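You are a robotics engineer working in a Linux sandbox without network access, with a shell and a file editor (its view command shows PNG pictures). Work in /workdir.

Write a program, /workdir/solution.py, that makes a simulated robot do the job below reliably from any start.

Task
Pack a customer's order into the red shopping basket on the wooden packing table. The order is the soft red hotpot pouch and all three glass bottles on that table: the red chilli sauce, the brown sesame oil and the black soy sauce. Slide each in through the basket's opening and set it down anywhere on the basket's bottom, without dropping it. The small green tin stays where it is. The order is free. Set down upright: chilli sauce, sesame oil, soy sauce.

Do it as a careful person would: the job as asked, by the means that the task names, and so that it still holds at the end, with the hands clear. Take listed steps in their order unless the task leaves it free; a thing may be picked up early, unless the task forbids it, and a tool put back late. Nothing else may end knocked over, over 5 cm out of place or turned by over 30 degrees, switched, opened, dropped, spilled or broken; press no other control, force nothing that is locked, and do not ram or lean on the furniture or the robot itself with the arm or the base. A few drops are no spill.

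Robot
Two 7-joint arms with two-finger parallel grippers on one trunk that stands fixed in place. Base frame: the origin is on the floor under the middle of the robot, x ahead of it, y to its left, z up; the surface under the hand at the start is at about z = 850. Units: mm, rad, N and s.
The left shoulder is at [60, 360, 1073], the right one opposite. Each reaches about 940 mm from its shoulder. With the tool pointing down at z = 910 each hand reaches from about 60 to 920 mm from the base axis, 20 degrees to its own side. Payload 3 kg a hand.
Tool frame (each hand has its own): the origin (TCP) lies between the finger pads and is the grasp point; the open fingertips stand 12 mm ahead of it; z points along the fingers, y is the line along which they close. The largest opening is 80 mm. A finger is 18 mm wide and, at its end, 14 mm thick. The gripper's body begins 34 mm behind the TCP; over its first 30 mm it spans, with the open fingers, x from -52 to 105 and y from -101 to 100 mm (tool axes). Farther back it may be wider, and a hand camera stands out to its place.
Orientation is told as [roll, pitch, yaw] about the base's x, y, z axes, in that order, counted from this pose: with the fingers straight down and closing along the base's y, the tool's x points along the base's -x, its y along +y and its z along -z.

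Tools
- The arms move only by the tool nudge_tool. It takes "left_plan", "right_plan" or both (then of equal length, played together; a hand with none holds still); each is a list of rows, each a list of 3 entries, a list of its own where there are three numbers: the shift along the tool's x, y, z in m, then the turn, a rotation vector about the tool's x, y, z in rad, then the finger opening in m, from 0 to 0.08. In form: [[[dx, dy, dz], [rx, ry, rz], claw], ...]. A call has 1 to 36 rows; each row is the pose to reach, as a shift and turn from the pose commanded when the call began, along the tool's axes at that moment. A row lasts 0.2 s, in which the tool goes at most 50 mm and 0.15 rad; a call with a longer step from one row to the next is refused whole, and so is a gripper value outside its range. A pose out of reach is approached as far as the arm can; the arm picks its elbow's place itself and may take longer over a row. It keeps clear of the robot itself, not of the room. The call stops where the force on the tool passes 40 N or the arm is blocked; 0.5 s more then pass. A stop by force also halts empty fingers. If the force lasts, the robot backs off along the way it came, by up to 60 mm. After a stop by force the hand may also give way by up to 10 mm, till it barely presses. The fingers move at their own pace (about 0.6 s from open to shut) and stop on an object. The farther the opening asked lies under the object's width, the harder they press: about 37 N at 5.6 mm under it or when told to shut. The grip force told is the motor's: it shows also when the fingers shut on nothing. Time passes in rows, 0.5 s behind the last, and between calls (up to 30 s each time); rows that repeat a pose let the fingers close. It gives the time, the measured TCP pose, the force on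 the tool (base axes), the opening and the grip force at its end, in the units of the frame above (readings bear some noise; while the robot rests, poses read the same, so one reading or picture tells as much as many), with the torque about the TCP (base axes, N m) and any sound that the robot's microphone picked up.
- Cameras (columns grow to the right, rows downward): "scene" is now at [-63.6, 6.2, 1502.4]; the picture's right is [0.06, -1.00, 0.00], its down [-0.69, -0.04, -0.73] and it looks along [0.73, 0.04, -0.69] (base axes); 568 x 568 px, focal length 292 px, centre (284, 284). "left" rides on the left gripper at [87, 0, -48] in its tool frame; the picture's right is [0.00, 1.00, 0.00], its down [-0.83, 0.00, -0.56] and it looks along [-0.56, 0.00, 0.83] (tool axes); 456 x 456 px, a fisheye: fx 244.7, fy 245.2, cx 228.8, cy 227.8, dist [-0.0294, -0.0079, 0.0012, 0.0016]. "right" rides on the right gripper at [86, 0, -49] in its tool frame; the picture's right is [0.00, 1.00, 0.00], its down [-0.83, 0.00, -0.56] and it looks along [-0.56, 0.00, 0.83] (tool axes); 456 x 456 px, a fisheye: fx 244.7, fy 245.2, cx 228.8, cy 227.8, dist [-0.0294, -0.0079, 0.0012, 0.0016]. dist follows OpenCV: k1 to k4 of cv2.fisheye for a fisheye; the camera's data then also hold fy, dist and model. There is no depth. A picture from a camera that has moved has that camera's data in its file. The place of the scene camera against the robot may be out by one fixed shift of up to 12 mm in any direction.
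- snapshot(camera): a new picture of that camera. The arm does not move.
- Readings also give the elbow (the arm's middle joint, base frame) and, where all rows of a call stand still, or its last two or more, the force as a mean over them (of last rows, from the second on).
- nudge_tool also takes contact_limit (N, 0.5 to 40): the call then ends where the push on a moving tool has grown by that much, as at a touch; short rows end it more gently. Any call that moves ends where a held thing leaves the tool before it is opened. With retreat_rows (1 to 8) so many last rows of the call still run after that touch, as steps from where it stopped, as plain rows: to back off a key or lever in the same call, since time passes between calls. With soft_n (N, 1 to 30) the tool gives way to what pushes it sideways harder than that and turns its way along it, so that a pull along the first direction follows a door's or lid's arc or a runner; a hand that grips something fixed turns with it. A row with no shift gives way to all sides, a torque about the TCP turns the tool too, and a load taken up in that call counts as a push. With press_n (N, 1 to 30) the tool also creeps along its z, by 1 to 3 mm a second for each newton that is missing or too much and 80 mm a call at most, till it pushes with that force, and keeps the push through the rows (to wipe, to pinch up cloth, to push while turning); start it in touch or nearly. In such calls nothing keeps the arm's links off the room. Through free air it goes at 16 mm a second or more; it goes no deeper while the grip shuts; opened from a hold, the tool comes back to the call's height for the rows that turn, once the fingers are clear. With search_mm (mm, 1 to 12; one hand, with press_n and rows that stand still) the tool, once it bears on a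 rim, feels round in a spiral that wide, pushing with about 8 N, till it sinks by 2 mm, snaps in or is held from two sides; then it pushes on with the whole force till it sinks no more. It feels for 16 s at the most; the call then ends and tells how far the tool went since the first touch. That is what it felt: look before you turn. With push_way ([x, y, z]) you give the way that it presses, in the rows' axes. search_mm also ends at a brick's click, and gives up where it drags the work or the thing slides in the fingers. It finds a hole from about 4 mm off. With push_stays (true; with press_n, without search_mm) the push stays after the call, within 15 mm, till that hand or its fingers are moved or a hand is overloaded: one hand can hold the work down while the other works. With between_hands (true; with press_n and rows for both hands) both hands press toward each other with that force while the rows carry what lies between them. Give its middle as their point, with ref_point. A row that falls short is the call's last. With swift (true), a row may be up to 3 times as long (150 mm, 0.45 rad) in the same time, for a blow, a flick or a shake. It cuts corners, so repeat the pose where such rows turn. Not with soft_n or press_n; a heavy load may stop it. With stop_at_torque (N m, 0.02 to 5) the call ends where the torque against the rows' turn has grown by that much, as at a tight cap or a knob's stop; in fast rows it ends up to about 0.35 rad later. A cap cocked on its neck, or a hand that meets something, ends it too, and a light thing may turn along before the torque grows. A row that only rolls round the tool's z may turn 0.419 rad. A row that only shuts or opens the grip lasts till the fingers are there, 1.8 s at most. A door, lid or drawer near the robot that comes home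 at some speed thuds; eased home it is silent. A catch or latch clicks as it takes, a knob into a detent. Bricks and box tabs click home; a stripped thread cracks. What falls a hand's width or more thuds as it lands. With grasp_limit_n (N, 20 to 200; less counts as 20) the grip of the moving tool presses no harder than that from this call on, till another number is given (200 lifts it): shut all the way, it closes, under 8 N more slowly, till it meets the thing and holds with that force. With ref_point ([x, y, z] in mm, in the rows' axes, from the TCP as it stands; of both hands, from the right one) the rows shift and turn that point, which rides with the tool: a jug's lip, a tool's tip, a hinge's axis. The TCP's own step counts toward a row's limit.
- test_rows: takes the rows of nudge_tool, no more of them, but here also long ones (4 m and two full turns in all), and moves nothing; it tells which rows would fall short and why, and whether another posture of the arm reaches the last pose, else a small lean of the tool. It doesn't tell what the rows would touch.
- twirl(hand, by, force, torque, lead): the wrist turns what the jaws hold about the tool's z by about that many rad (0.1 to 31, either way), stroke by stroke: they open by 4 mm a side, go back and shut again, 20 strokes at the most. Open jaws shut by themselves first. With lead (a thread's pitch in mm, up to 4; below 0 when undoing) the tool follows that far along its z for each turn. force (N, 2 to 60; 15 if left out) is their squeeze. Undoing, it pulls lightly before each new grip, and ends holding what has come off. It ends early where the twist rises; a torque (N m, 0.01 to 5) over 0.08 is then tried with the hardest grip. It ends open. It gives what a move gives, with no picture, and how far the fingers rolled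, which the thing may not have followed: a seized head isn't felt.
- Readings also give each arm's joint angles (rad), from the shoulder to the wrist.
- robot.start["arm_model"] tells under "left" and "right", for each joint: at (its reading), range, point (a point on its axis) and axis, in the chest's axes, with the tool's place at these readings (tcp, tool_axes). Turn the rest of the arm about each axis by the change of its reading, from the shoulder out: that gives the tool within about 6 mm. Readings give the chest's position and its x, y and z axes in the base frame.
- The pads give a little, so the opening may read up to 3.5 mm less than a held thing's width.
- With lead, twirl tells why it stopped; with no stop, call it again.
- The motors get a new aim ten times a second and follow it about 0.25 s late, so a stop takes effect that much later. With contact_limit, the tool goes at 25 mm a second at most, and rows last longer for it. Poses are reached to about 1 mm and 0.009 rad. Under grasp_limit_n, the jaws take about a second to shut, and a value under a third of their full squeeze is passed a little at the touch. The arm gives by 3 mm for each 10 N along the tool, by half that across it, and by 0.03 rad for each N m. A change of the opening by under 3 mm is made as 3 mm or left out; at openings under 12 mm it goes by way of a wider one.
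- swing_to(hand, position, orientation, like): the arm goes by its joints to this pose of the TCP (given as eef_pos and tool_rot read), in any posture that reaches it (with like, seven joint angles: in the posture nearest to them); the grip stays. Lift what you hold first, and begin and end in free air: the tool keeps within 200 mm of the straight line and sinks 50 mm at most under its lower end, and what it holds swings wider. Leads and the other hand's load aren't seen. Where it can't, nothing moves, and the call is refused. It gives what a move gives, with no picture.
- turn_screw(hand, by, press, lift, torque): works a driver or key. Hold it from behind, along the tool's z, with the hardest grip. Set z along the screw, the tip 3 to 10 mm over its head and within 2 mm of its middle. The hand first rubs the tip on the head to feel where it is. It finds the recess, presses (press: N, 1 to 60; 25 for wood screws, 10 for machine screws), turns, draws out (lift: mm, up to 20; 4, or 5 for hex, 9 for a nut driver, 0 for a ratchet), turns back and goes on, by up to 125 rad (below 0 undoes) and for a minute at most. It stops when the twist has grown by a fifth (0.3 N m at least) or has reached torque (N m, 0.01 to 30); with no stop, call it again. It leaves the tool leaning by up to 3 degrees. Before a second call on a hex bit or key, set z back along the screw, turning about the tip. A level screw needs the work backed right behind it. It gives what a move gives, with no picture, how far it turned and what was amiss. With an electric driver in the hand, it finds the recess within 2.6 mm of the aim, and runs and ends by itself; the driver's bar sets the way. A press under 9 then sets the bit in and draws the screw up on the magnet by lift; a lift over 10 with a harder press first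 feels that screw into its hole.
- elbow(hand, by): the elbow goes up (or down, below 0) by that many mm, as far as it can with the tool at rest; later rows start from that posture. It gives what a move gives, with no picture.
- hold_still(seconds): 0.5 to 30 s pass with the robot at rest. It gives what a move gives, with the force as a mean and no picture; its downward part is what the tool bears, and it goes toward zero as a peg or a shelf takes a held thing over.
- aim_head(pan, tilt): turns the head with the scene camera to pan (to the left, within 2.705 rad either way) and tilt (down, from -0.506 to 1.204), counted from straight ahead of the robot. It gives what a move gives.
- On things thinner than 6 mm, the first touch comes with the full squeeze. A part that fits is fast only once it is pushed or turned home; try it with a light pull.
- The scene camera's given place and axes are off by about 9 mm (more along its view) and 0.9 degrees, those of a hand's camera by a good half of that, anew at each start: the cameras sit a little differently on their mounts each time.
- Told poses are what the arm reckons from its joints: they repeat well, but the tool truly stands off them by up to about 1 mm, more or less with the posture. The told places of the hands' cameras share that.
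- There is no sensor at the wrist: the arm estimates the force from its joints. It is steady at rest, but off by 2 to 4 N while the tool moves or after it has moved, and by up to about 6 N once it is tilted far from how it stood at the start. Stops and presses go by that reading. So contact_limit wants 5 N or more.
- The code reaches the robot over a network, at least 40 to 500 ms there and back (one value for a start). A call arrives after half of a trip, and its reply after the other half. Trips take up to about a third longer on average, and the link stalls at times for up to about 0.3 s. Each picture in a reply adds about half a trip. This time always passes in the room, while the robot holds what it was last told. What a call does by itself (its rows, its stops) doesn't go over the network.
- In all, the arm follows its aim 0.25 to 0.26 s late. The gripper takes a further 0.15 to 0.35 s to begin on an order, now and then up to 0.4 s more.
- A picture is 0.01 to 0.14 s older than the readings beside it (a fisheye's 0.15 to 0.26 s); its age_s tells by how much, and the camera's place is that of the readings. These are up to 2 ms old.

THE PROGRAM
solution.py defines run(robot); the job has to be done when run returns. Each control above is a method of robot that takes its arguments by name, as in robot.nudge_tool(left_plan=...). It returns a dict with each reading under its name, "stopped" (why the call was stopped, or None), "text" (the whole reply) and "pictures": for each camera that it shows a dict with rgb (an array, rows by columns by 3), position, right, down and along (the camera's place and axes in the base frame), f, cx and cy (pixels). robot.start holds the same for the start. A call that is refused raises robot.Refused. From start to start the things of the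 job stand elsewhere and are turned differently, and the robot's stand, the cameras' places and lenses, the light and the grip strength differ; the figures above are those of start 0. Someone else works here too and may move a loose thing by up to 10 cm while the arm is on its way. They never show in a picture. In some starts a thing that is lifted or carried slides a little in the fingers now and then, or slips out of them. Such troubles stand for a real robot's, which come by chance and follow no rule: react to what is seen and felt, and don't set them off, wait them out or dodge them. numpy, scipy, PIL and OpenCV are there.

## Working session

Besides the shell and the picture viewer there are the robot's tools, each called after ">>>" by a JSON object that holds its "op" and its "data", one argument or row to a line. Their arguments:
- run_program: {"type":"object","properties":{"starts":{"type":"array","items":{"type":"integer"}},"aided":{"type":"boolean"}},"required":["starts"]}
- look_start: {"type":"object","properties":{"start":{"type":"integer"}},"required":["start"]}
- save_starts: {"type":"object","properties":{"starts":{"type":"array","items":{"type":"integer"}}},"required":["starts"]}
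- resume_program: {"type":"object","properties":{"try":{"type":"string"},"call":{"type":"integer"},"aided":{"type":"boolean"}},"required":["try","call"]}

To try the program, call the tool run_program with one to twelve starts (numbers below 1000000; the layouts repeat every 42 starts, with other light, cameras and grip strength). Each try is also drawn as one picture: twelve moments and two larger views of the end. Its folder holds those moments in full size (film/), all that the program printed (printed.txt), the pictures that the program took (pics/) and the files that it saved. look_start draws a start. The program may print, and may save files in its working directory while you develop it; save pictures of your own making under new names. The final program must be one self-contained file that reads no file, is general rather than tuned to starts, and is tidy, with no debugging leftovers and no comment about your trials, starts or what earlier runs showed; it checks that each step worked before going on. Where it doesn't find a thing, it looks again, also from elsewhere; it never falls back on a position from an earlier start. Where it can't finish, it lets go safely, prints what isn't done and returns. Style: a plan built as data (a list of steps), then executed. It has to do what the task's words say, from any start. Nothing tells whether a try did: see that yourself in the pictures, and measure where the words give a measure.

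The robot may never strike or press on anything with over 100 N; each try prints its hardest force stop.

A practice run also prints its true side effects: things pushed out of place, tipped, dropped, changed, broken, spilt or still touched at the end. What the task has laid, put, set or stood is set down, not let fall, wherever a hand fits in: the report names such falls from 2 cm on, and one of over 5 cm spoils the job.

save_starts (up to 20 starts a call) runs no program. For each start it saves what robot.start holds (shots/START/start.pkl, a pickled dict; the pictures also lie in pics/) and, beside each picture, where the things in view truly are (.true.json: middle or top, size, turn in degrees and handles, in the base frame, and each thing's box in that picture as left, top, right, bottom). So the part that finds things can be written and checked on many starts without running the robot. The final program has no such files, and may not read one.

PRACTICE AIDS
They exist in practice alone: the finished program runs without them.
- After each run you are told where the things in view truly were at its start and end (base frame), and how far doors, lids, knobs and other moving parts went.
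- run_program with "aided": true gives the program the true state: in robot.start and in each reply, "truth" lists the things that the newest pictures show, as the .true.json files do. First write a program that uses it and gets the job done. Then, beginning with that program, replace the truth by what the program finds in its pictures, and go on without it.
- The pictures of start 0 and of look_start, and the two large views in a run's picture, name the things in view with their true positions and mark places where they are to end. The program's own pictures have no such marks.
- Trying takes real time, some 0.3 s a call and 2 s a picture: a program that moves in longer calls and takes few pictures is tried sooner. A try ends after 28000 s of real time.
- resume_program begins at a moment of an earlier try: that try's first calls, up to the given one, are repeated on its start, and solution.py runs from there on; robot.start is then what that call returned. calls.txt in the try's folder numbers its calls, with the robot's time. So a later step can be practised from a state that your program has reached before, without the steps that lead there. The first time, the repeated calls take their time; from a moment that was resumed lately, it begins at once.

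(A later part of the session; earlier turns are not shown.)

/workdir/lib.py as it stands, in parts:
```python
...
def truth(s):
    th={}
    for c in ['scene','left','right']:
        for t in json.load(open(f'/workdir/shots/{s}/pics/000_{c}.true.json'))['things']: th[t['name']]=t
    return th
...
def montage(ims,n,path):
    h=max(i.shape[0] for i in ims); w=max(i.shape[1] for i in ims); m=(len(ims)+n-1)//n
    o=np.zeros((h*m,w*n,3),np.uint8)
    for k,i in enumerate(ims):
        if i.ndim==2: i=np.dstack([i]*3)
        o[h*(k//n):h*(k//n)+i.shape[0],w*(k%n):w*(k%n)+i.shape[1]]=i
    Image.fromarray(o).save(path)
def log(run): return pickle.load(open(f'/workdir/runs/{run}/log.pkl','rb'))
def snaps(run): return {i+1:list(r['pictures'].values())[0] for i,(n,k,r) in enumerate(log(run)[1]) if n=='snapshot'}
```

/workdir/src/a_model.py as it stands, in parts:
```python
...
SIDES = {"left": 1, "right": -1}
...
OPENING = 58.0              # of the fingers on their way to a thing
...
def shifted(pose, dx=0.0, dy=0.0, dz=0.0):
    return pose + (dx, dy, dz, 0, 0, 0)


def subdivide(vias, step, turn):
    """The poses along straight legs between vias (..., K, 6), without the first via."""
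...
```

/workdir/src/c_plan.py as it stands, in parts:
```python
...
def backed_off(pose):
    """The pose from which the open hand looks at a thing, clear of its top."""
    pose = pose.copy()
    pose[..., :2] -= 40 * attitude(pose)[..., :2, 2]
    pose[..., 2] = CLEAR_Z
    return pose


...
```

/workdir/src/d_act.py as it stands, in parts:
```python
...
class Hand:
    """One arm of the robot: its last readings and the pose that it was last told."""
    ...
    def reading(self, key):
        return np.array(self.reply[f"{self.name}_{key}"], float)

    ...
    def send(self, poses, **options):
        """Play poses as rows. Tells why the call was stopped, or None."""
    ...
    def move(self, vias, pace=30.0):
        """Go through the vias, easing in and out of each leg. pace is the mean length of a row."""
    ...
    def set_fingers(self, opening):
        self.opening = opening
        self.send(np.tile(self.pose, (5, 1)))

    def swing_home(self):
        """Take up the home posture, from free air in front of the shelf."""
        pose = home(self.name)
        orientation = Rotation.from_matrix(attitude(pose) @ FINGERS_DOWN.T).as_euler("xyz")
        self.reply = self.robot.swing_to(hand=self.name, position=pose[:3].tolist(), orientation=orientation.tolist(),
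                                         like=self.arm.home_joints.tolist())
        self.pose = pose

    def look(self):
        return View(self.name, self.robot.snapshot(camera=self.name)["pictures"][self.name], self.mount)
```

```bash
cd /workdir && sed -n '/TRIP right pouch/,$p' runs/010_start8/out.txt | cut -c1-150 | head -36; python3 - <<'E'
from lib import *
a=snaps('010_start8'); print(list(a)); b=snaps('010_start5')
st,L=log('010_start8')
for i in (126,127,128): print(i+1,len(L[i][1]['right_plan']),[t for t in L[i][2]['truth'] if 'pouch' in t['name']])
montage([a[k]['rgb'] for k in list(a) if 120<k<140][:3]+[b[k]['rgb'] for k in list(b) if 76<k<93],3,'v/a.png')
E
```

```text
TRIP right pouch [ 737.    200.   1094.      0.      0.63    0.31] [ 647.63 -331.47 1098.      0.14    0.63    0.  ]
path margin 26.5 [[ 0.44  0.75  0.47  1.07 -0.72  0.8  -1.99]]
118 nudge r [616.1, -149.0, 1317.1] F [-1.4, -1.5, 1.9] gap 57.6 0.0 q [-0.04 -0.15  0.39  1.75 -0.03  1.08 -2.59] 230.9 
119 nudge r [619.4, 118.2, 1308.7] F [-1.0, 0.5, 2.9] gap 57.6 0.0 q [ 0.24  0.27  0.58  1.4  -0.4   0.88 -2.22] 233.4 
120 nudge r [644.0, 192.1, 1161.2] F [-1.9, 0.7, 1.7] gap 57.6 0.1 q [ 0.4   0.59  0.54  1.27 -0.6   0.87 -1.95] 235.4 
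121 nudge r [713.4, 189.5, 1150.6] F [-2.7, 1.1, 0.8] gap 57.6 0.1 q [ 0.45  0.74  0.46  1.07 -0.72  0.79 -1.99] 236.7 
122 snapshot {'camera': 'right'}
123 nudge r [736.9, 200.3, 1094.6] F [-2.1, -0.5, 2.6] gap 57.6 0.1 q [ 0.48  0.89  0.42  0.95 -0.74  0.75 -1.99] 238.7 
   T hotpot bas [738.0, 204.0, 984.0] None tilt None 1118.0
124 nudge r [736.7, 200.3, 1094.4] F [-1.9, -0.7, 3.6] gap 1.7 27.6 q [ 0.48  0.89  0.42  0.96 -0.74  0.75 -1.99] 241.0 
   T hotpot bas [739.0, 202.0, 984.0] None tilt None 1118.0
125 nudge r [737.6, 199.7, 1122.2] F [-3.5, 0.3, -4.1] gap 1.7 27.7 q [ 0.49  0.89  0.44  0.89 -0.72  0.81 -2.03] 242.6 
   T hotpot bas [744.0, 205.0, 1005.0] None tilt None 1142.0
path margin 25.4 [[-0.08 -0.15  0.13  2.33  0.2   0.33 -3.39]]
126 nudge r [635.5, 187.5, 1222.7] F [-1.0, -0.2, -3.4] gap 1.7 27.9 q [ 0.38  0.48  0.55  1.32 -0.63  0.8  -2.02] 245.9 
   T hotpot bas [642.0, 196.0, 1110.0] None tilt None 1246.0
127 nudge r [586.8, 146.1, 1371.3] F [-0.2, 0.6, -3.3] gap 1.9 27.7 q [ 0.28  0.3   0.65  1.22 -0.41  1.02 -2.27] 248.9 
   T hotpot bas [590.0, 153.0, 1257.0] None tilt None 1392.0
128 nudge r [631.5, -86.8, 1378.4] F [-2.1, 1.2, -2.1] gap 0.7 27.7 q [-0.03 -0.08  0.47  1.61 -0.07  0.97 -2.68] 252.6 
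   T hotpot bas [621.0, -88.0, 1242.0] None tilt None 1385.0
129 nudge r [606.7, -322.4, 1379.3] F [-0.1, 0.7, -3.4] gap 0.5 24.5 q [-0.17 -0.34  0.21  1.86 -0.01  0.99 -3.01] 256.2 
   T hotpot bas [603.0, -319.0, 1243.0] None tilt None 1385.0
130 snapshot {'camera': 'right'}
131 nudge r [627.8, -314.2, 1209.3] F [-0.5, 0.5, -1.4] gap 0.5 29.6 q [-0.11 -0.29  0.18  2.26  0.09  0.54 -3.2 ] 259.9 
   T hotpot bas [624.0, -314.0, 1073.0] None tilt None 1215.0
132 nudge r [648.1, -331.0, 1126.7] F [-0.9, 1.5, 1.7] gap 1.0 29.0 q [-0.06 -0.15  0.11  2.33  0.19  0.34 -3.38] 262.4 
   T hotpot bas [643.0, -329.0, 993.0] None tilt None 1133.0
133 nudge r [647.0, -331.5, 1116.0] F [-0.5, 0.3, 2.7] gap 1.0 32.3 q [-0.05 -0.14  0.1   2.35  0.19  0.31 -3.39] 264.2 stopped in row 6 (right hand):
   T hotpot bas [642.0, -327.0, 989.0] None tilt None 1130.0
134 nudge r [647.0, -331.6, 1116.5] F [-1.5, 1.8, 4.1] gap 57.8 0.0 q [-0.05 -0.14  0.1   2.35  0.19  0.31 -3.38] 266.7 
   T hotpot bas [645.0, -341.0, 991.0] None tilt None 1131.0
135 nudge r [625.2, -334.6, 1149.5] F [-0.7, -0.6, 0.1] gap 58.1 0.1 q [-0.04 -0.24  0.09  2.37  0.2   0.4  -3.4 ] 268.2 
   T hotpot bas [631.0, -327.0, 988.0] None tilt None 1123.0
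136 snapshot {'camera': 'right'}
   T hotpot bas [632.0, -323.0, 988.0] None tilt None 1123.0
path margin 26.8 [[-0.3  -0.54 -0.01  2.01 -0.    1.15 -3.15]]
[5, 7, 9, 11, 13, 15, 17, 19, 21, 23, 25, 27, 29, 33, 40, 46, 56, 64, 69, 77, 85, 91, 99, 106, 112, 122, 130, 136, 141, 142]
127 12 [{'name': 'hotpot base pouch', 'centre': [590.0, 153.0, 1257.0], 'corners': [[667.0, 170.0, 1377.0], [532.0, 175.0, 1137.0], [513.0, 135.0, 1123.0], [643.0, 126.0, 1205.0]], 'top_z': 1392.0}]
128 15 [{'name': 'hotpot base pouch', 'centre': [621.0, -88.0, 1242.0], 'corners': [[703.0, -50.0, 1367.0], [541.0, -103.0, 1116.0], [558.0, -137.0, 1114.0], [705.0, -52.0, 1367.0]], 'top_z': 1385.0}]
129 15 [{'name': 'hotpot base pouch', 'centre': [603.0, -319.0, 1243.0], 'corners': [[539.0, -275.0, 1114.0], [519.0, -293.0, 1114.0], [685.0, -350.0, 1370.0], [686.0, -347.0, 1370.0]], 'top_z': 1385.0}]
```

View /workdir/v/a.png

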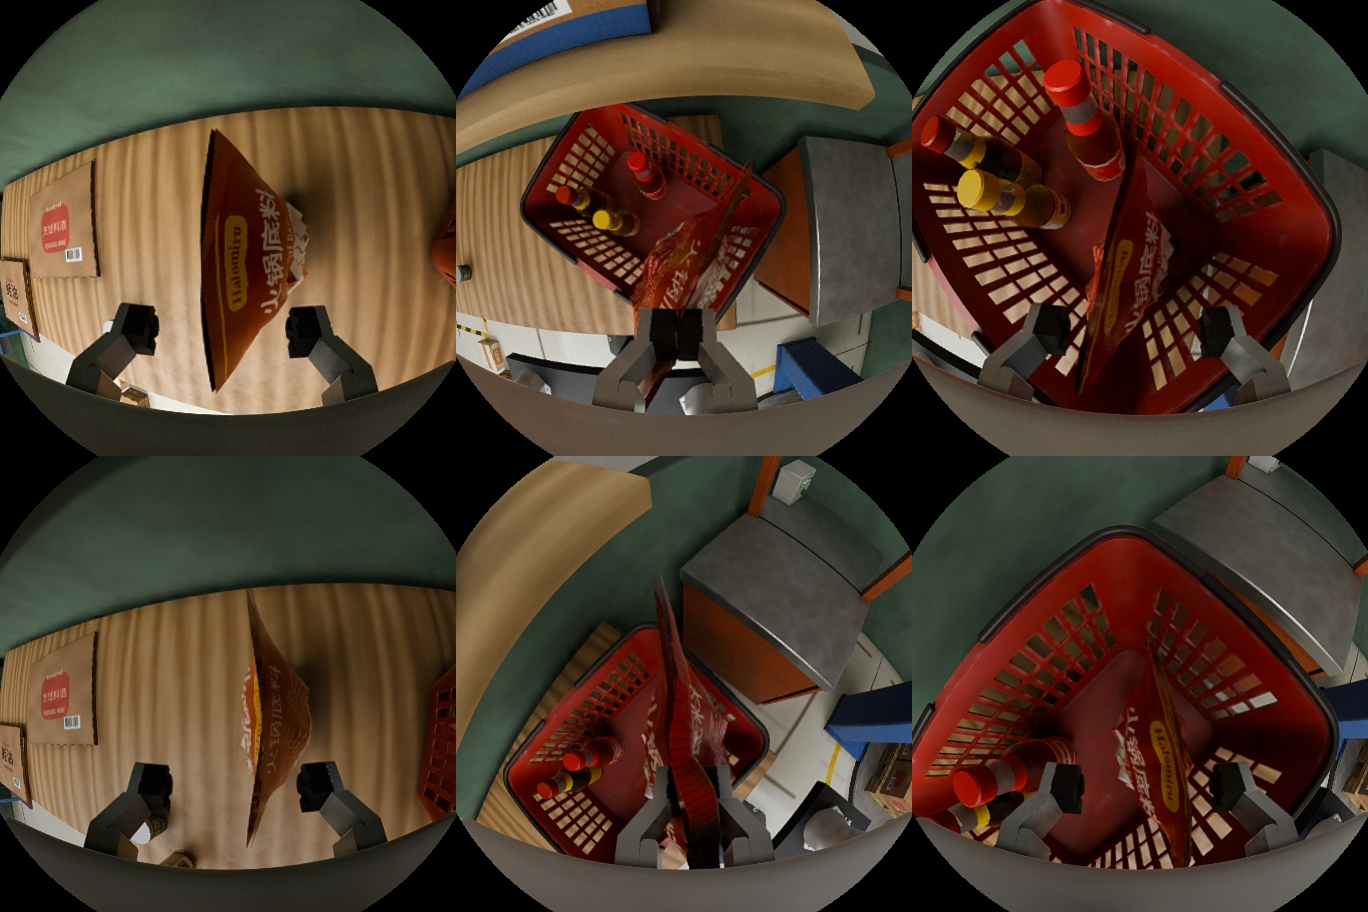

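```bash
cd /workdir && cat > src/x_exp.py <<'E'

def run(robot):
    hands={h:Hand(robot,h) for h in SIDES}
    for h in hands.values():
        p=h.pose; h.opening=OPENING; h.move([np.r_[p[0]-10,p[1],1270,p[3:]],np.r_[480,SIDES[h.name]*330,1330,p[3:]]])
    for h in hands.values(): h.swing_home()
    h=hands['left']; P=lambda:robot.truth['hotpot base pouch']; x0,y0=P()['centre'][:2]; lean=np.radians(32)
    h.move([np.array([x0-80,y0,1250,0,lean,0])]); h.look()
    for depth,force in [(26,20),(36,20),(46,20),(26,200),(36,200),(46,200)]*2:
        c=P()['centre']
        if c[2]<960: print('fell'); return
        g=np.array([c[0],c[1],1120-depth,0,lean,0]); h.move([backed_off(g)]); h.move([g],12)
        h.opening=0; h.send(np.tile(g,(6,1)),grasp_limit_n=force); o=[]
        up=np.array([x0,y0,g[2]+40,0,lean,0])
        try:
            for via in [shifted(g,dz=40),up+(-40,-30,60,.3,0,.3),up+(20,30,0,-.3,0,0),up+(-40,30,60,0,0,-.3),up+(20,-30,0,.3,0,0),up+(-40,0,60,-.3,0,.3),up]:
                h.move([via],22); d=np.array(P()['centre'])-h.reading('eef_pos'); o.append('%.0f/%.1f'%(d[2]+135-depth,h.reading('finger_gap')))
            h.send(subdivide(np.array([up,shifted(up,dz=-50)]),3,1),contact_limit=5)
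        except Surprise as e: o.append('LOST')
        z=h.pose[2]; h.set_fingers(OPENING); h.move([backed_off(h.pose)],12); h.set_fingers(OPENING)
        print(depth,force,*o,'hang',d[:2].round(),'touch %.0f'%(z-g[2]),'land',(np.array(P()['centre'][:2])-(x0,y0)).round())
E
cat src/a_model.py src/b_see.py src/c_plan.py src/d_act.py src/x_exp.py src/dev_log.py > solution.py; python3 -c "import solution; print('ok')"
```

```text
ok
```

>>> {"op": "run_program", "data": {
  "starts": [2,21],
  "aided": true
}}

```text
start 2: the program ran to its end; ended at 489 s after 176 calls; force stops 0; side effects: none; picture: runs/011_start2/film.png
truly, at the start (base frame, mm): chilli sauce bottle middle [512.0, 71.0, 975.0], turned 0.0 degrees; basket top [634.0, -303.0, 854.0], turned 166.0 degrees; sesame oil bottle middle [607.0, 460.0, 968.0], turned -7.0 degrees; hotpot base pouch middle [675.0, 221.0, 985.0], turned 2.0 degrees; soy sauce bottle middle [708.0, 386.0, 975.0], turned -21.0 degrees; shopping basket right handle middle [477.0, -264.0, 1084.0], turned to 90.0 degrees (shut 90.0, open -12.0); shopping basket middle [634.0, -303.0, 965.0], turned 166.0 degrees; shopping basket left handle middle [791.0, -344.0, 1084.0], turned to 90.0 degrees (shut 90.0, open -12.0); mint tin middle [520.0, 506.0, 883.0], turned 0.0 degrees; small dark soy carton middle [850.0, -250.0, 1470.0], turned -91.0 degrees
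truly, at the end (base frame, mm): chilli sauce bottle middle [512.0, 71.0, 975.0], turned 0.0 degrees; basket top [634.0, -303.0, 854.0], turned 166.0 degrees; sesame oil bottle middle [607.0, 460.0, 968.0], turned -7.0 degrees; hotpot base pouch middle [698.0, 210.0, 985.0]; soy sauce bottle middle [708.0, 386.0, 975.0], turned -21.0 degrees; shopping basket right handle middle [477.0, -264.0, 1084.0], turned to 90.0 degrees (shut 90.0, open -12.0); small noodle carton middle [850.0, 310.0, 1470.0], turned -86.0 degrees; mint tin middle [520.0, 506.0, 883.0], turned 0.0 degrees; small vinegar carton middle [850.0, 30.0, 1470.0], turned -91.0 degrees; shopping basket left handle middle [791.0, -344.0, 1084.0], turned to 90.0 degrees (shut 90.0, open -12.0); small dark soy carton middle [850.0, -250.0, 1470.0], turned -91.0 degrees
truly, parts that move: shopping basket right handle turns from 90 (shut) to -12 (open) degrees: 90 at the start, 90 to 90 on the way, 90 at the end; shopping basket left handle turns from 90 (shut) to -12 (open) degrees: 90 at the start, 90 to 90 on the way, 90 at the end
26 20 -0/1.7 -0/1.7 -1/1.7 -2/1.7 -4/1.7 -3/1.7 -1/1.7 hang [ 8. -1.] touch -5 land [-7.  8.]
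36 20 -6/1.7 -7/1.7 -7/0.8 -6/0.2 -6/0.8 -5/0.8 -6/0.8 hang [ 4. -1.] touch 3 land [16.  6.]
46 20 -12/1.5 -11/1.5 -13/1.5 -16/1.5 -14/1.5 -10/1.5 -14/1.5 hang [1. 5.] touch 11 land [-14.  11.]
26 200 -2/1.5 -6/0.9 -5/0.2 -2/0.8 -4/0.9 -4/0.8 -1/0.8 hang [12. -1.] touch -3 land [26.  1.]
36 200 -1/1.1 -0/0.6 -1/0.8 -3/0.8 -3/1.1 0/0.9 -2/0.9 hang [7. 5.] touch -2 land [2. 9.]
46 200 0/1.7 -2/1.1 -7/0.9 -10/0.9 -7/0.9 -8/1.5 -7/1.1 hang [10. -5.] touch 6 land [-11.   3.]
26 20 -1/1.7 -1/1.3 -2/1.3 -2/1.3 -0/1.5 2/0.0 -0/0.0 hang [-6. -0.] touch -5 land [-14.   5.]
36 20 -4/1.5 -4/1.5 -6/1.5 -6/1.5 -6/1.5 -4/1.7 -7/1.7 hang [-2.  4.] touch 6 land [11.  0.]
46 20 -4/1.7 -7/1.7 -3/1.7 -3/1.7 -4/1.7 -9/0.9 -11/0.8 hang [4. 2.] touch 4 land [6. 7.]
26 200 -1/1.3 -3/1.3 -3/1.3 -2/1.3 -1/0.9 -1/0.9 -3/0.9 hang [-2.  0.] touch -1 land [-7. 10.]
36 200 -3/1.3 -4/1.3 -6/0.4 -5/0.8 -5/0.6 -5/0.8 -5/0.8 hang [ 4. -1.] touch 2 land [16.  4.]
46 200 -4/1.7 -2/1.5 -9/0.4 -6/0.0 -6/0.0 -8/0.0 -8/0.0 hang [12. -2.] touch 4 land [ 23. -11.]

start 21: the program ran to its end; ended at 501 s after 176 calls; force stops 0; side effects: none; picture: runs/011_start21/film.png
truly, at the start (base frame, mm): chilli sauce bottle middle [533.0, 297.0, 975.0], turned -179.0 degrees; sesame oil bottle middle [459.0, 536.0, 968.0], turned -89.0 degrees; hotpot base pouch middle [750.0, 229.0, 985.0], turned 0.0 degrees; soy sauce bottle middle [675.0, 491.0, 975.0], turned 16.0 degrees; shopping basket left handle middle [578.0, -120.0, 1084.0], turned to 90.0 degrees (shut 90.0, open -12.0); shopping basket middle [723.0, -192.0, 965.0], turned -26.0 degrees; mint tin middle [570.0, 529.0, 883.0], turned 0.0 degrees; shopping basket right handle middle [869.0, -262.0, 1084.0], turned to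 90.0 degrees (shut 90.0, open -12.0); packing table third bay top drawer middle [596.0, -171.0, 706.0], slid to 0.0 (shut 0.0, open 336.0)
truly, at the end (base frame, mm): chilli sauce bottle middle [533.0, 297.0, 975.0], turned -179.0 degrees; sesame oil bottle middle [459.0, 536.0, 968.0], turned -89.0 degrees; hotpot base pouch middle [746.0, 232.0, 984.0]; soy sauce bottle middle [675.0, 491.0, 975.0], turned 16.0 degrees; small noodle carton middle [900.0, 310.0, 1470.0], turned -86.0 degrees; shopping basket left handle middle [578.0, -120.0, 1084.0], turned to 90.0 degrees (shut 90.0, open -12.0); small vinegar carton middle [900.0, 30.0, 1470.0], turned -91.0 degrees; mint tin middle [570.0, 529.0, 883.0], turned 0.0 degrees
truly, parts that move: shopping basket left handle turns from 90 (shut) to -12 (open) degrees: 90 at the start, 90 to 90 on the way, 90 at the end; shopping basket right handle turns from 90 (shut) to -12 (open) degrees: 90 at the start, 90 to 90 on the way, 90 at the end; packing table third bay top drawer slides from 0 (shut) to 336 (open) mm: 0 at the start, 0 to 0 on the way, 0 at the end
26 20 -2/1.9 -2/1.9 0/0.0 -2/0.0 -1/0.0 -0/0.0 -2/0.0 hang [-5. -3.] touch -6 land [-15.   0.]
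36 20 -4/1.7 -3/1.9 -11/1.9 -9/1.7 -13/1.7 -10/0.0 -10/0.0 hang [32. -3.] touch 14 land [62. -1.]
46 20 -1/1.9 -3/1.9 -4/1.9 -9/1.9 -6/1.9 -6/1.9 -5/1.7 hang [8. 1.] touch 14 land [6. 8.]
26 200 -3/1.4 -1/1.4 -1/1.4 -1/1.4 -1/1.4 -0/0.0 -1/0.0 hang [-7. -3.] touch -1 land [-19.   3.]
36 200 -4/1.4 -3/1.7 -5/1.4 -6/1.4 -6/1.4 -4/1.7 -6/1.4 hang [3. 2.] touch -4 land [6. 7.]
46 200 -2/1.7 -8/1.2 -10/0.7 -11/0.5 -14/0.7 -10/0.5 -13/0.7 hang [-7.  2.] touch 10 land [-16.   4.]
26 20 -1/1.9 -1/1.7 -1/0.7 3/0.7 4/0.7 4/0.7 4/0.7 hang [-2. -3.] touch -7 land [-9. -3.]
36 20 -4/1.9 -2/1.9 -5/1.7 -5/1.4 -6/1.7 -3/1.7 -5/1.7 hang [6. 6.] touch 1 land [11. 13.]
46 20 -0/1.9 -2/1.9 -8/1.4 -12/0.7 -9/0.7 -8/1.0 -9/1.0 hang [11.  1.] touch 4 land [ 6. 11.]
26 200 0/1.0 1/1.0 0/1.0 -0/1.0 -0/1.0 1/1.0 -0/1.0 hang [ 6. -1.] touch -4 land [14.  4.]
36 200 -2/1.4 2/1.0 3/1.0 3/0.7 5/0.7 4/0.7 4/1.0 hang [-7.  1.] touch 37 land [-16. -12.]
46 200 -4/1.2 -6/1.7 -8/1.0 -10/1.0 -7/0.7 -7/0.7 -8/1.0 hang [-8.  4.] touch 5 land [-4.  3.]
```

```bash
cd /workdir && ls && ls src runs && cat src/a_model.py
```

```text
base.py
cal7.pkl
dbg.py
kin.py
lib.py
p0.txt
p1.txt
pics
runs
shots
show.py
sm.py
solution.py
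src
start0
t1.py
t2.py
t3.py
t4.py
t5.py
t6.py
t7.py
tp.py
ts.py
v
runs:
003_start0
004_start0
005_start0
005_start1
006_start0
007_start0
007_start14
007_start25
007_start26
007_start29
007_start4
007_start9
008_start0
008_start1
008_start2
008_start3
009_start0
009_start12
009_start13
009_start4
009_start7
010_start10
010_start11
010_start14
010_start15
010_start16
010_start17
010_start5
010_start6
010_start8
010_start9
011_start2
011_start21

src:
a_model.py
b_see.py
c_plan.py
d_act.py
dev_log.py
x_aided.py
x_exp.py
"""Pack the hotpot pouch and the three bottles into the shopping basket.

The hand cameras survey the table. From that picture of the scene a plan is built, a list of trips
that each carry one thing, and the trips are executed and checked one by one. Things are gripped at
their tops with the hand leaning back, camera uppermost, so that the wrist passes under the shelf.

Units are mm and rad, in the base frame. A pose is [x, y, z, heading, lean, roll]: the fingers point
along the heading, leaning that far from straight down, and close horizontally unless they are rolled.
"""
import itertools
from dataclasses import dataclass, replace
from functools import lru_cache

import cv2
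import numpy as np
from scipy import ndimage
from scipy.optimize import least_squares
from scipy.spatial.transform import Rotation

# ------------------------------------------------------------------ furniture and things

TABLE_Z = 850.0
TABLE_DEPTH = 600.0
SHELF_Z = 1355.0            # underside of the shelf over the table
SHELF_DEPTH = 260.0         # from the table's back edge to the shelf's front edge
FLOOR_Z = 854.0             # the basket's bottom, inside
RIM_Z = 1088.0              # top of the folded handles on the basket's rim
FLOOR_HALF = np.array([170.0, 104.0])
RIM_HALF = np.array([215.0, 150.0])
CLEAR_Z = 1150.0            # all things on the table are well below this height
CARRY_Z = 1372.0            # at this height of the hand a carried thing passes over all others


@dataclass(frozen=True)
class Kind:
    """The shape of a thing (a stadium-shaped section at each height) and how it is gripped."""
    height: float
    levels: tuple
    radii: tuple
    half_lengths: tuple
    grip_height: float = 0.0
    held_gap: tuple = ()    # the least and the greatest opening of fingers that hold it
    sag: float = 0.0        # how far it stretches when it hangs


TALL_BOTTLE = Kind(250, (0, 140, 195), (32, 32, 16), (0, 0, 0), 237, (25, 38))
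KINDS = {
    "chilli sauce": TALL_BOTTLE,
    "soy sauce": TALL_BOTTLE,
    "sesame oil": Kind(235, (0, 130, 185), (28, 28, 16), (0, 0, 0), 224, (25, 38)),
    "pouch": Kind(270, (0, 100, 200, 270), (40, 40, 20, 10), (70, 70, 75, 78), 244, (-1, 16), 12),
    "tin": Kind(66, (0, 66), (31, 31), (0, 0)),
}
ORDER = ("chilli sauce", "soy sauce", "sesame oil", "pouch")


@dataclass(frozen=True)
class Thing:
    """An upright thing on the table or, if packed, in the basket."""
    name: str
    x: float
    y: float
    yaw: float = 0.0
    packed: bool = False

    @property
    def kind(self):
        return KINDS[self.name]

    @property
    def xy(self):
        return np.array([self.x, self.y])

    @property
    def foot(self):
        return FLOOR_Z if self.packed else TABLE_Z

    def distance(self, points):
        """Signed distance of points from the thing's surface."""
        kind = self.kind
        u, v = to_frame(points, self.x, self.y, self.yaw)
        height = points[..., 2] - self.foot
        radius = np.interp(height, kind.levels, kind.radii)
        u = np.maximum(np.abs(u) - np.maximum(np.interp(height, kind.levels, kind.half_lengths) - radius, 0), 0)
        return corner(np.sqrt(u * u + v * v) - radius, height - kind.height)


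@dataclass(frozen=True)
class Basket:
    x: float
    y: float
    yaw: float

    def place(self, u, v):
        """Base x and y of a point that is given along and across the basket."""
        c, s = np.cos(self.yaw), np.sin(self.yaw)
        return self.x + c * u - s * v, self.y + s * u + c * v

    def outside(self, points, half, radius=35.0):
        """Signed distance, seen from above, from a rounded rectangle round the basket's middle."""
        u, v = to_frame(points, self.x, self.y, self.yaw)
        return corner(np.abs(u) - half[0] + radius, np.abs(v) - half[1] + radius) - radius

    def distance(self, points):
        """Signed distance of points from the basket's walls and rim."""
        z = points[..., 2]
        half_thickness = np.interp(z, (1040, 1060), (2, 7))
        flare = np.interp(z, (FLOOR_Z, 1080), (0, 32)) + half_thickness
        return corner(np.abs(self.outside(points, FLOOR_HALF) - flare) - half_thickness, z - RIM_Z)


@dataclass(frozen=True)
class Scene:
    back: float             # x of the table's back edge
    basket: Basket
    things: tuple

    @property
    def shelf(self):
        return self.back - SHELF_DEPTH

    @property
    def waiting(self):
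        return [thing for thing in self.things if thing.name in ORDER and not thing.packed]

    def get(self, name):
        return next((thing for thing in self.things if thing.name == name), None)

    def without(self, name):
        return replace(self, things=tuple(thing for thing in self.things if thing.name != name))

    def having(self, thing):
        things = self.without(thing.name).things + (thing,)
        return replace(self, things=tuple(sorted(things, key=lambda each: each.name)))

    def clearance(self, centres, radii):
        """The free space round each of the spheres."""
        x, y, z = centres[..., 0], centres[..., 1], centres[..., 2]
        bracket = np.maximum(0.87 * np.maximum(SHELF_Z - z, 0) - 0.5 * (x - self.shelf - 20), y + 290)
        bracket = np.maximum(bracket, self.shelf - x)
        free = np.minimum(np.minimum(corner(self.shelf - x, SHELF_Z - z), bracket), self.back + 10 - x)
        low = z - radii < CLEAR_Z
        if low.any():
            near = centres[low]
            distances = [body.distance(near) for body in self.things + (self.basket,)]
            free[low] = np.minimum(free[low], np.min(distances, axis=0))
        return free - radii


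def corner(a, b):
    """Signed distance from the quadrant a < 0, b < 0."""
    outer = np.sqrt(np.maximum(a, 0) ** 2 + np.maximum(b, 0) ** 2)
    return outer + np.minimum(np.maximum(a, b), 0)


def to_frame(points, x, y, yaw):
    c, s = float(np.cos(yaw)), float(np.sin(yaw))
    dx, dy = points[..., 0] - float(x), points[..., 1] - float(y)
    return c * dx + s * dy, c * dy - s * dx


def unit(vectors):
    vectors = np.asarray(vectors, float)
    return vectors / np.linalg.norm(vectors, axis=-1, keepdims=True)


def half_turn(angle):
    """The angle, modulo half a turn, that is nearest to zero."""
    return (angle + np.pi / 2) % np.pi - np.pi / 2


@lru_cache(None)
def body_spheres(kind):
    """Spheres (along, across, up, radius) that fill a thing, counted from where it is gripped."""
    spheres = []
    for height in np.arange(45, kind.grip_height - 20, 38):
        radius = np.interp(height, kind.levels, kind.radii)
        reach = max(np.interp(height, kind.levels, kind.half_lengths) - radius, 0)
        spheres += [(u, 0, height, radius) for u in np.unique(np.linspace(-reach, reach, 3))]
    across, along = kind.radii[0] - 10, max(kind.half_lengths[0], kind.radii[0]) - 10
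    spheres += [(along * np.cos(angle), across * np.sin(angle), 10, 10) for angle in np.arange(8) * np.pi / 4]
    return np.array(spheres) - (0, 0, kind.grip_height + kind.sag, 0)


# ------------------------------------------------------------------ the arms

SIDES = {"left": 1, "right": -1}
FINGERS_DOWN = np.diag([-1.0, 1.0, -1.0])       # tool axes at roll, pitch, yaw = 0
HOME_JOINTS = (-0.25, -0.54, 0.0, 2.0, 0.0, 1.17, -3.1)
ELBOW_STRAIGHT = 0.47       # joint 4 of a fully stretched arm
OTHER_SIDE = 370.0          # a hand keeps this side of the other one, which waits at home
OPENING = 58.0              # of the fingers on their way to a thing

# (x, y, z, radius) in the tool frame: the gripper's body, the block under it, the camera, the wrist.
HAND_SPHERES = np.array(
    [(-9, y, -44, 11) for y in np.linspace(-91, 91, 13)]
    + [(9, y, -44, 11) for y in np.linspace(-91, 91, 5)]
    + [(0, y, -86, 32) for y in np.linspace(-72, 72, 5)]
    + [(-42, y, -54, 13) for y in (-6, 6)] + [(-36, 0, -76, 21), (88, 0, -66, 23), (55, 0, -75, 15)]
    + [(0, 0, z, 56) for z in (-130, -165, -200, -225, -250)])
# (back from the wrist along the forearm, towards the forearm's side plate, radius)
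FOREARM_SPHERES = np.array([(320, 0, 62), (260, 0, 62), (205, 20, 58), (150, 72, 42), (100, 86, 42),
                            (50, 88, 44), (0, 84, 54), (0, 40, 56), (0, -5, 56)])


def home(hand):
    return np.array([500.0, SIDES[hand] * 500.0, CARRY_Z, SIDES[hand] * 0.3, np.radians(30), 0.0])


def attitude(pose):
    """The tool's axes, as columns, at one pose or at an array of them."""
    (ch, cl, cr), (sh, sl, sr) = (np.moveaxis(wave(pose[..., 3:]), -1, 0) for wave in (np.cos, np.sin))
    entries = [ch * cl + sh * sr * sl, sh * cr, ch * sl - sh * sr * cl,
               sh * cl - ch * sr * sl, -ch * cr, sh * sl + ch * sr * cl,
               cr * sl, -sr, -cr * cl]
    return np.stack(entries, axis=-1).reshape(pose.shape[:-1] + (3, 3))


def shifted(pose, dx=0.0, dy=0.0, dz=0.0):
    return pose + (dx, dy, dz, 0, 0, 0)


def subdivide(vias, step, turn):
    """The poses along straight legs between vias (..., K, 6), without the first via."""
    poses = []
    for k in range(vias.shape[-2] - 1):
        first, leg = vias[..., k, :], vias[..., k + 1, :] - vias[..., k, :]
        count = max(np.linalg.norm(leg[..., :3], axis=-1).max() / step,
                    np.linalg.norm(leg[..., 3:], axis=-1).max() / turn)
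        count = max(int(np.ceil(count)), 1)
        poses += [first + leg * (i + 1) / count for i in range(count)]
    return np.stack(poses, axis=-2)


def hand_spheres(poses, load=None):
    """Centres (..., M, 3) and radii (M) of spheres that fill the hand and what it holds."""
    gap = 16 if load else OPENING / 2
    fingers = [(0, side * (gap + y), z, r) for side in (-1, 1) for y, z, r in ((7, 2, 11), (14, -20, 14))]
    hand = np.vstack([HAND_SPHERES, fingers])
    offsets, radii = hand[:, :3] @ attitude(poses).swapaxes(-1, -2), hand[:, 3]
    if load:
        body, upright = body_spheres(load), attitude(poses * (1, 1, 1, 1, 0, 0)) * (1, 1, -1)
        offsets = np.concatenate([offsets, body[:, :3] @ upright.swapaxes(-1, -2)], axis=-2)
        radii = np.r_[radii, body[:, 3]]
    return (poses[..., None, :3] + offsets).astype(np.float32), radii.astype(np.float32)


class Arm:
    """Kinematics and body of one arm. All methods work on batches of postures."""

    def __init__(self, hand, model, chest):
        self.hand, self.side = hand, SIDES[hand]
        self.zero, self.range = np.array(model["at"]), np.array(model["range"])
        self.points, self.axes = np.array(model["point"]) + chest, unit(model["axis"])
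        self.tcp = np.array(model["tcp"]) + chest
        self.tool = Rotation.from_matrix(np.transpose(model["tool_axes"])).as_matrix()
        self.skews = [np.cross(np.eye(3), axis) for axis in self.axes]
        self.home_joints = self.follow(HOME_JOINTS, np.tile(home(hand), (1, 12, 1)))[0, -1]

    def bearing(self, x, y):
        return np.arctan2(y - self.points[0, 1], x - self.points[0, 0])

    def chain(self, joints):
        """The TCP, the tool's axes, and a point on and the axis of each joint."""
        turn, shift, points, axes = np.tile(np.eye(3), (len(joints), 1, 1)), 0.0, [], []
        for angle, point, axis, skew in zip((joints - self.zero).T, self.points, self.axes, self.skews):
            points.append(turn @ point + shift)
            axes.append(turn @ axis)
            angle = angle[:, None, None]
            turn = turn @ (np.eye(3) + np.sin(angle) * skew + (1 - np.cos(angle)) * (skew @ skew))
            shift = points[-1] - turn @ point
        return turn @ self.tcp + shift, turn @ self.tool, np.stack(points, 1), np.stack(axes, 1)

    def advance(self, joints, poses):
        """One step towards the poses by the least joint motion, which is how the robot moves."""
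        tcp, tool, points, axes = self.chain(joints)
        jacobian = np.concatenate([np.cross(axes, tcp[:, None] - points) / 1000, axes], axis=2)
        error = np.concatenate([(poses[:, :3] - tcp) / 1000,
                                np.cross(tool, attitude(poses), axis=1).sum(axis=2) / 2], axis=1)
        normal = jacobian.transpose(0, 2, 1) @ jacobian + 1e-4 * np.eye(6)
        return joints + np.clip((jacobian @ np.linalg.solve(normal, error[..., None]))[..., 0], -0.5, 0.5)

    def follow(self, joints, poses):
        """The postures (N, S, 7) through which the arm follows poses (N, S, 6)."""
        joints, postures = np.broadcast_to(joints, (len(poses), 7)), []
        for k in range(poses.shape[1]):
            joints = self.advance(joints, poses[:, k])
            postures.append(joints)
        return np.stack(postures, axis=1)

    def posture(self, poses):
        """The postures in which the arm arrives at poses (N, 6) from home."""
        vias = np.stack([np.broadcast_to(home(self.hand), poses.shape), poses, poses, poses], axis=1)
        return self.follow(self.home_joints, subdivide(vias, 70, 0.2))[:, -1]

    def margins(self, scene, joints, poses, load=None):
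        """The room, in mm, to the scene and to the arm's own limits along poses (N, S, 6); the last postures."""
        postures = self.follow(joints, poses)
        swing = np.abs(np.diff(postures, axis=1, prepend=postures[:, :1])).max(axis=2).ravel()
        shape, joints, poses = poses.shape[:2], postures.reshape(-1, 7), poses.reshape(-1, 6)
        tcp, _, points, axes = self.chain(joints)
        wrist = points[:, 4]
        ahead = axes[:, 4] * np.sign(np.sum(axes[:, 4] * (wrist - points[:, 3]), axis=1))[:, None]
        forearm = (wrist[:, None] - ahead[:, None] * FOREARM_SPHERES[:, :1]
                   - self.side * axes[:, 5, None] * FOREARM_SPHERES[:, 1:2])
        centres, radii = hand_spheres(poses, load)
        centres = np.concatenate([centres, forearm], axis=1, dtype=np.float32)
        radii = np.concatenate([radii, FOREARM_SPHERES[:, 2] + 4], dtype=np.float32)
        limits = np.minimum(joints - self.range[:, 0], self.range[:, 1] - joints).min(axis=1)
        margins = [scene.clearance(centres, radii).min(axis=1),
                   (self.side * centres[..., 1] - radii).min(axis=1) + OTHER_SIDE,
                   100 * limits, 50 * (joints[:, 3] - ELBOW_STRAIGHT), 60 * (0.5 - swing),
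                   100 - 5 * np.linalg.norm(tcp - poses[:, :3], axis=1)]
        return np.min(margins, axis=0).reshape(shape), postures[:, -1]
```

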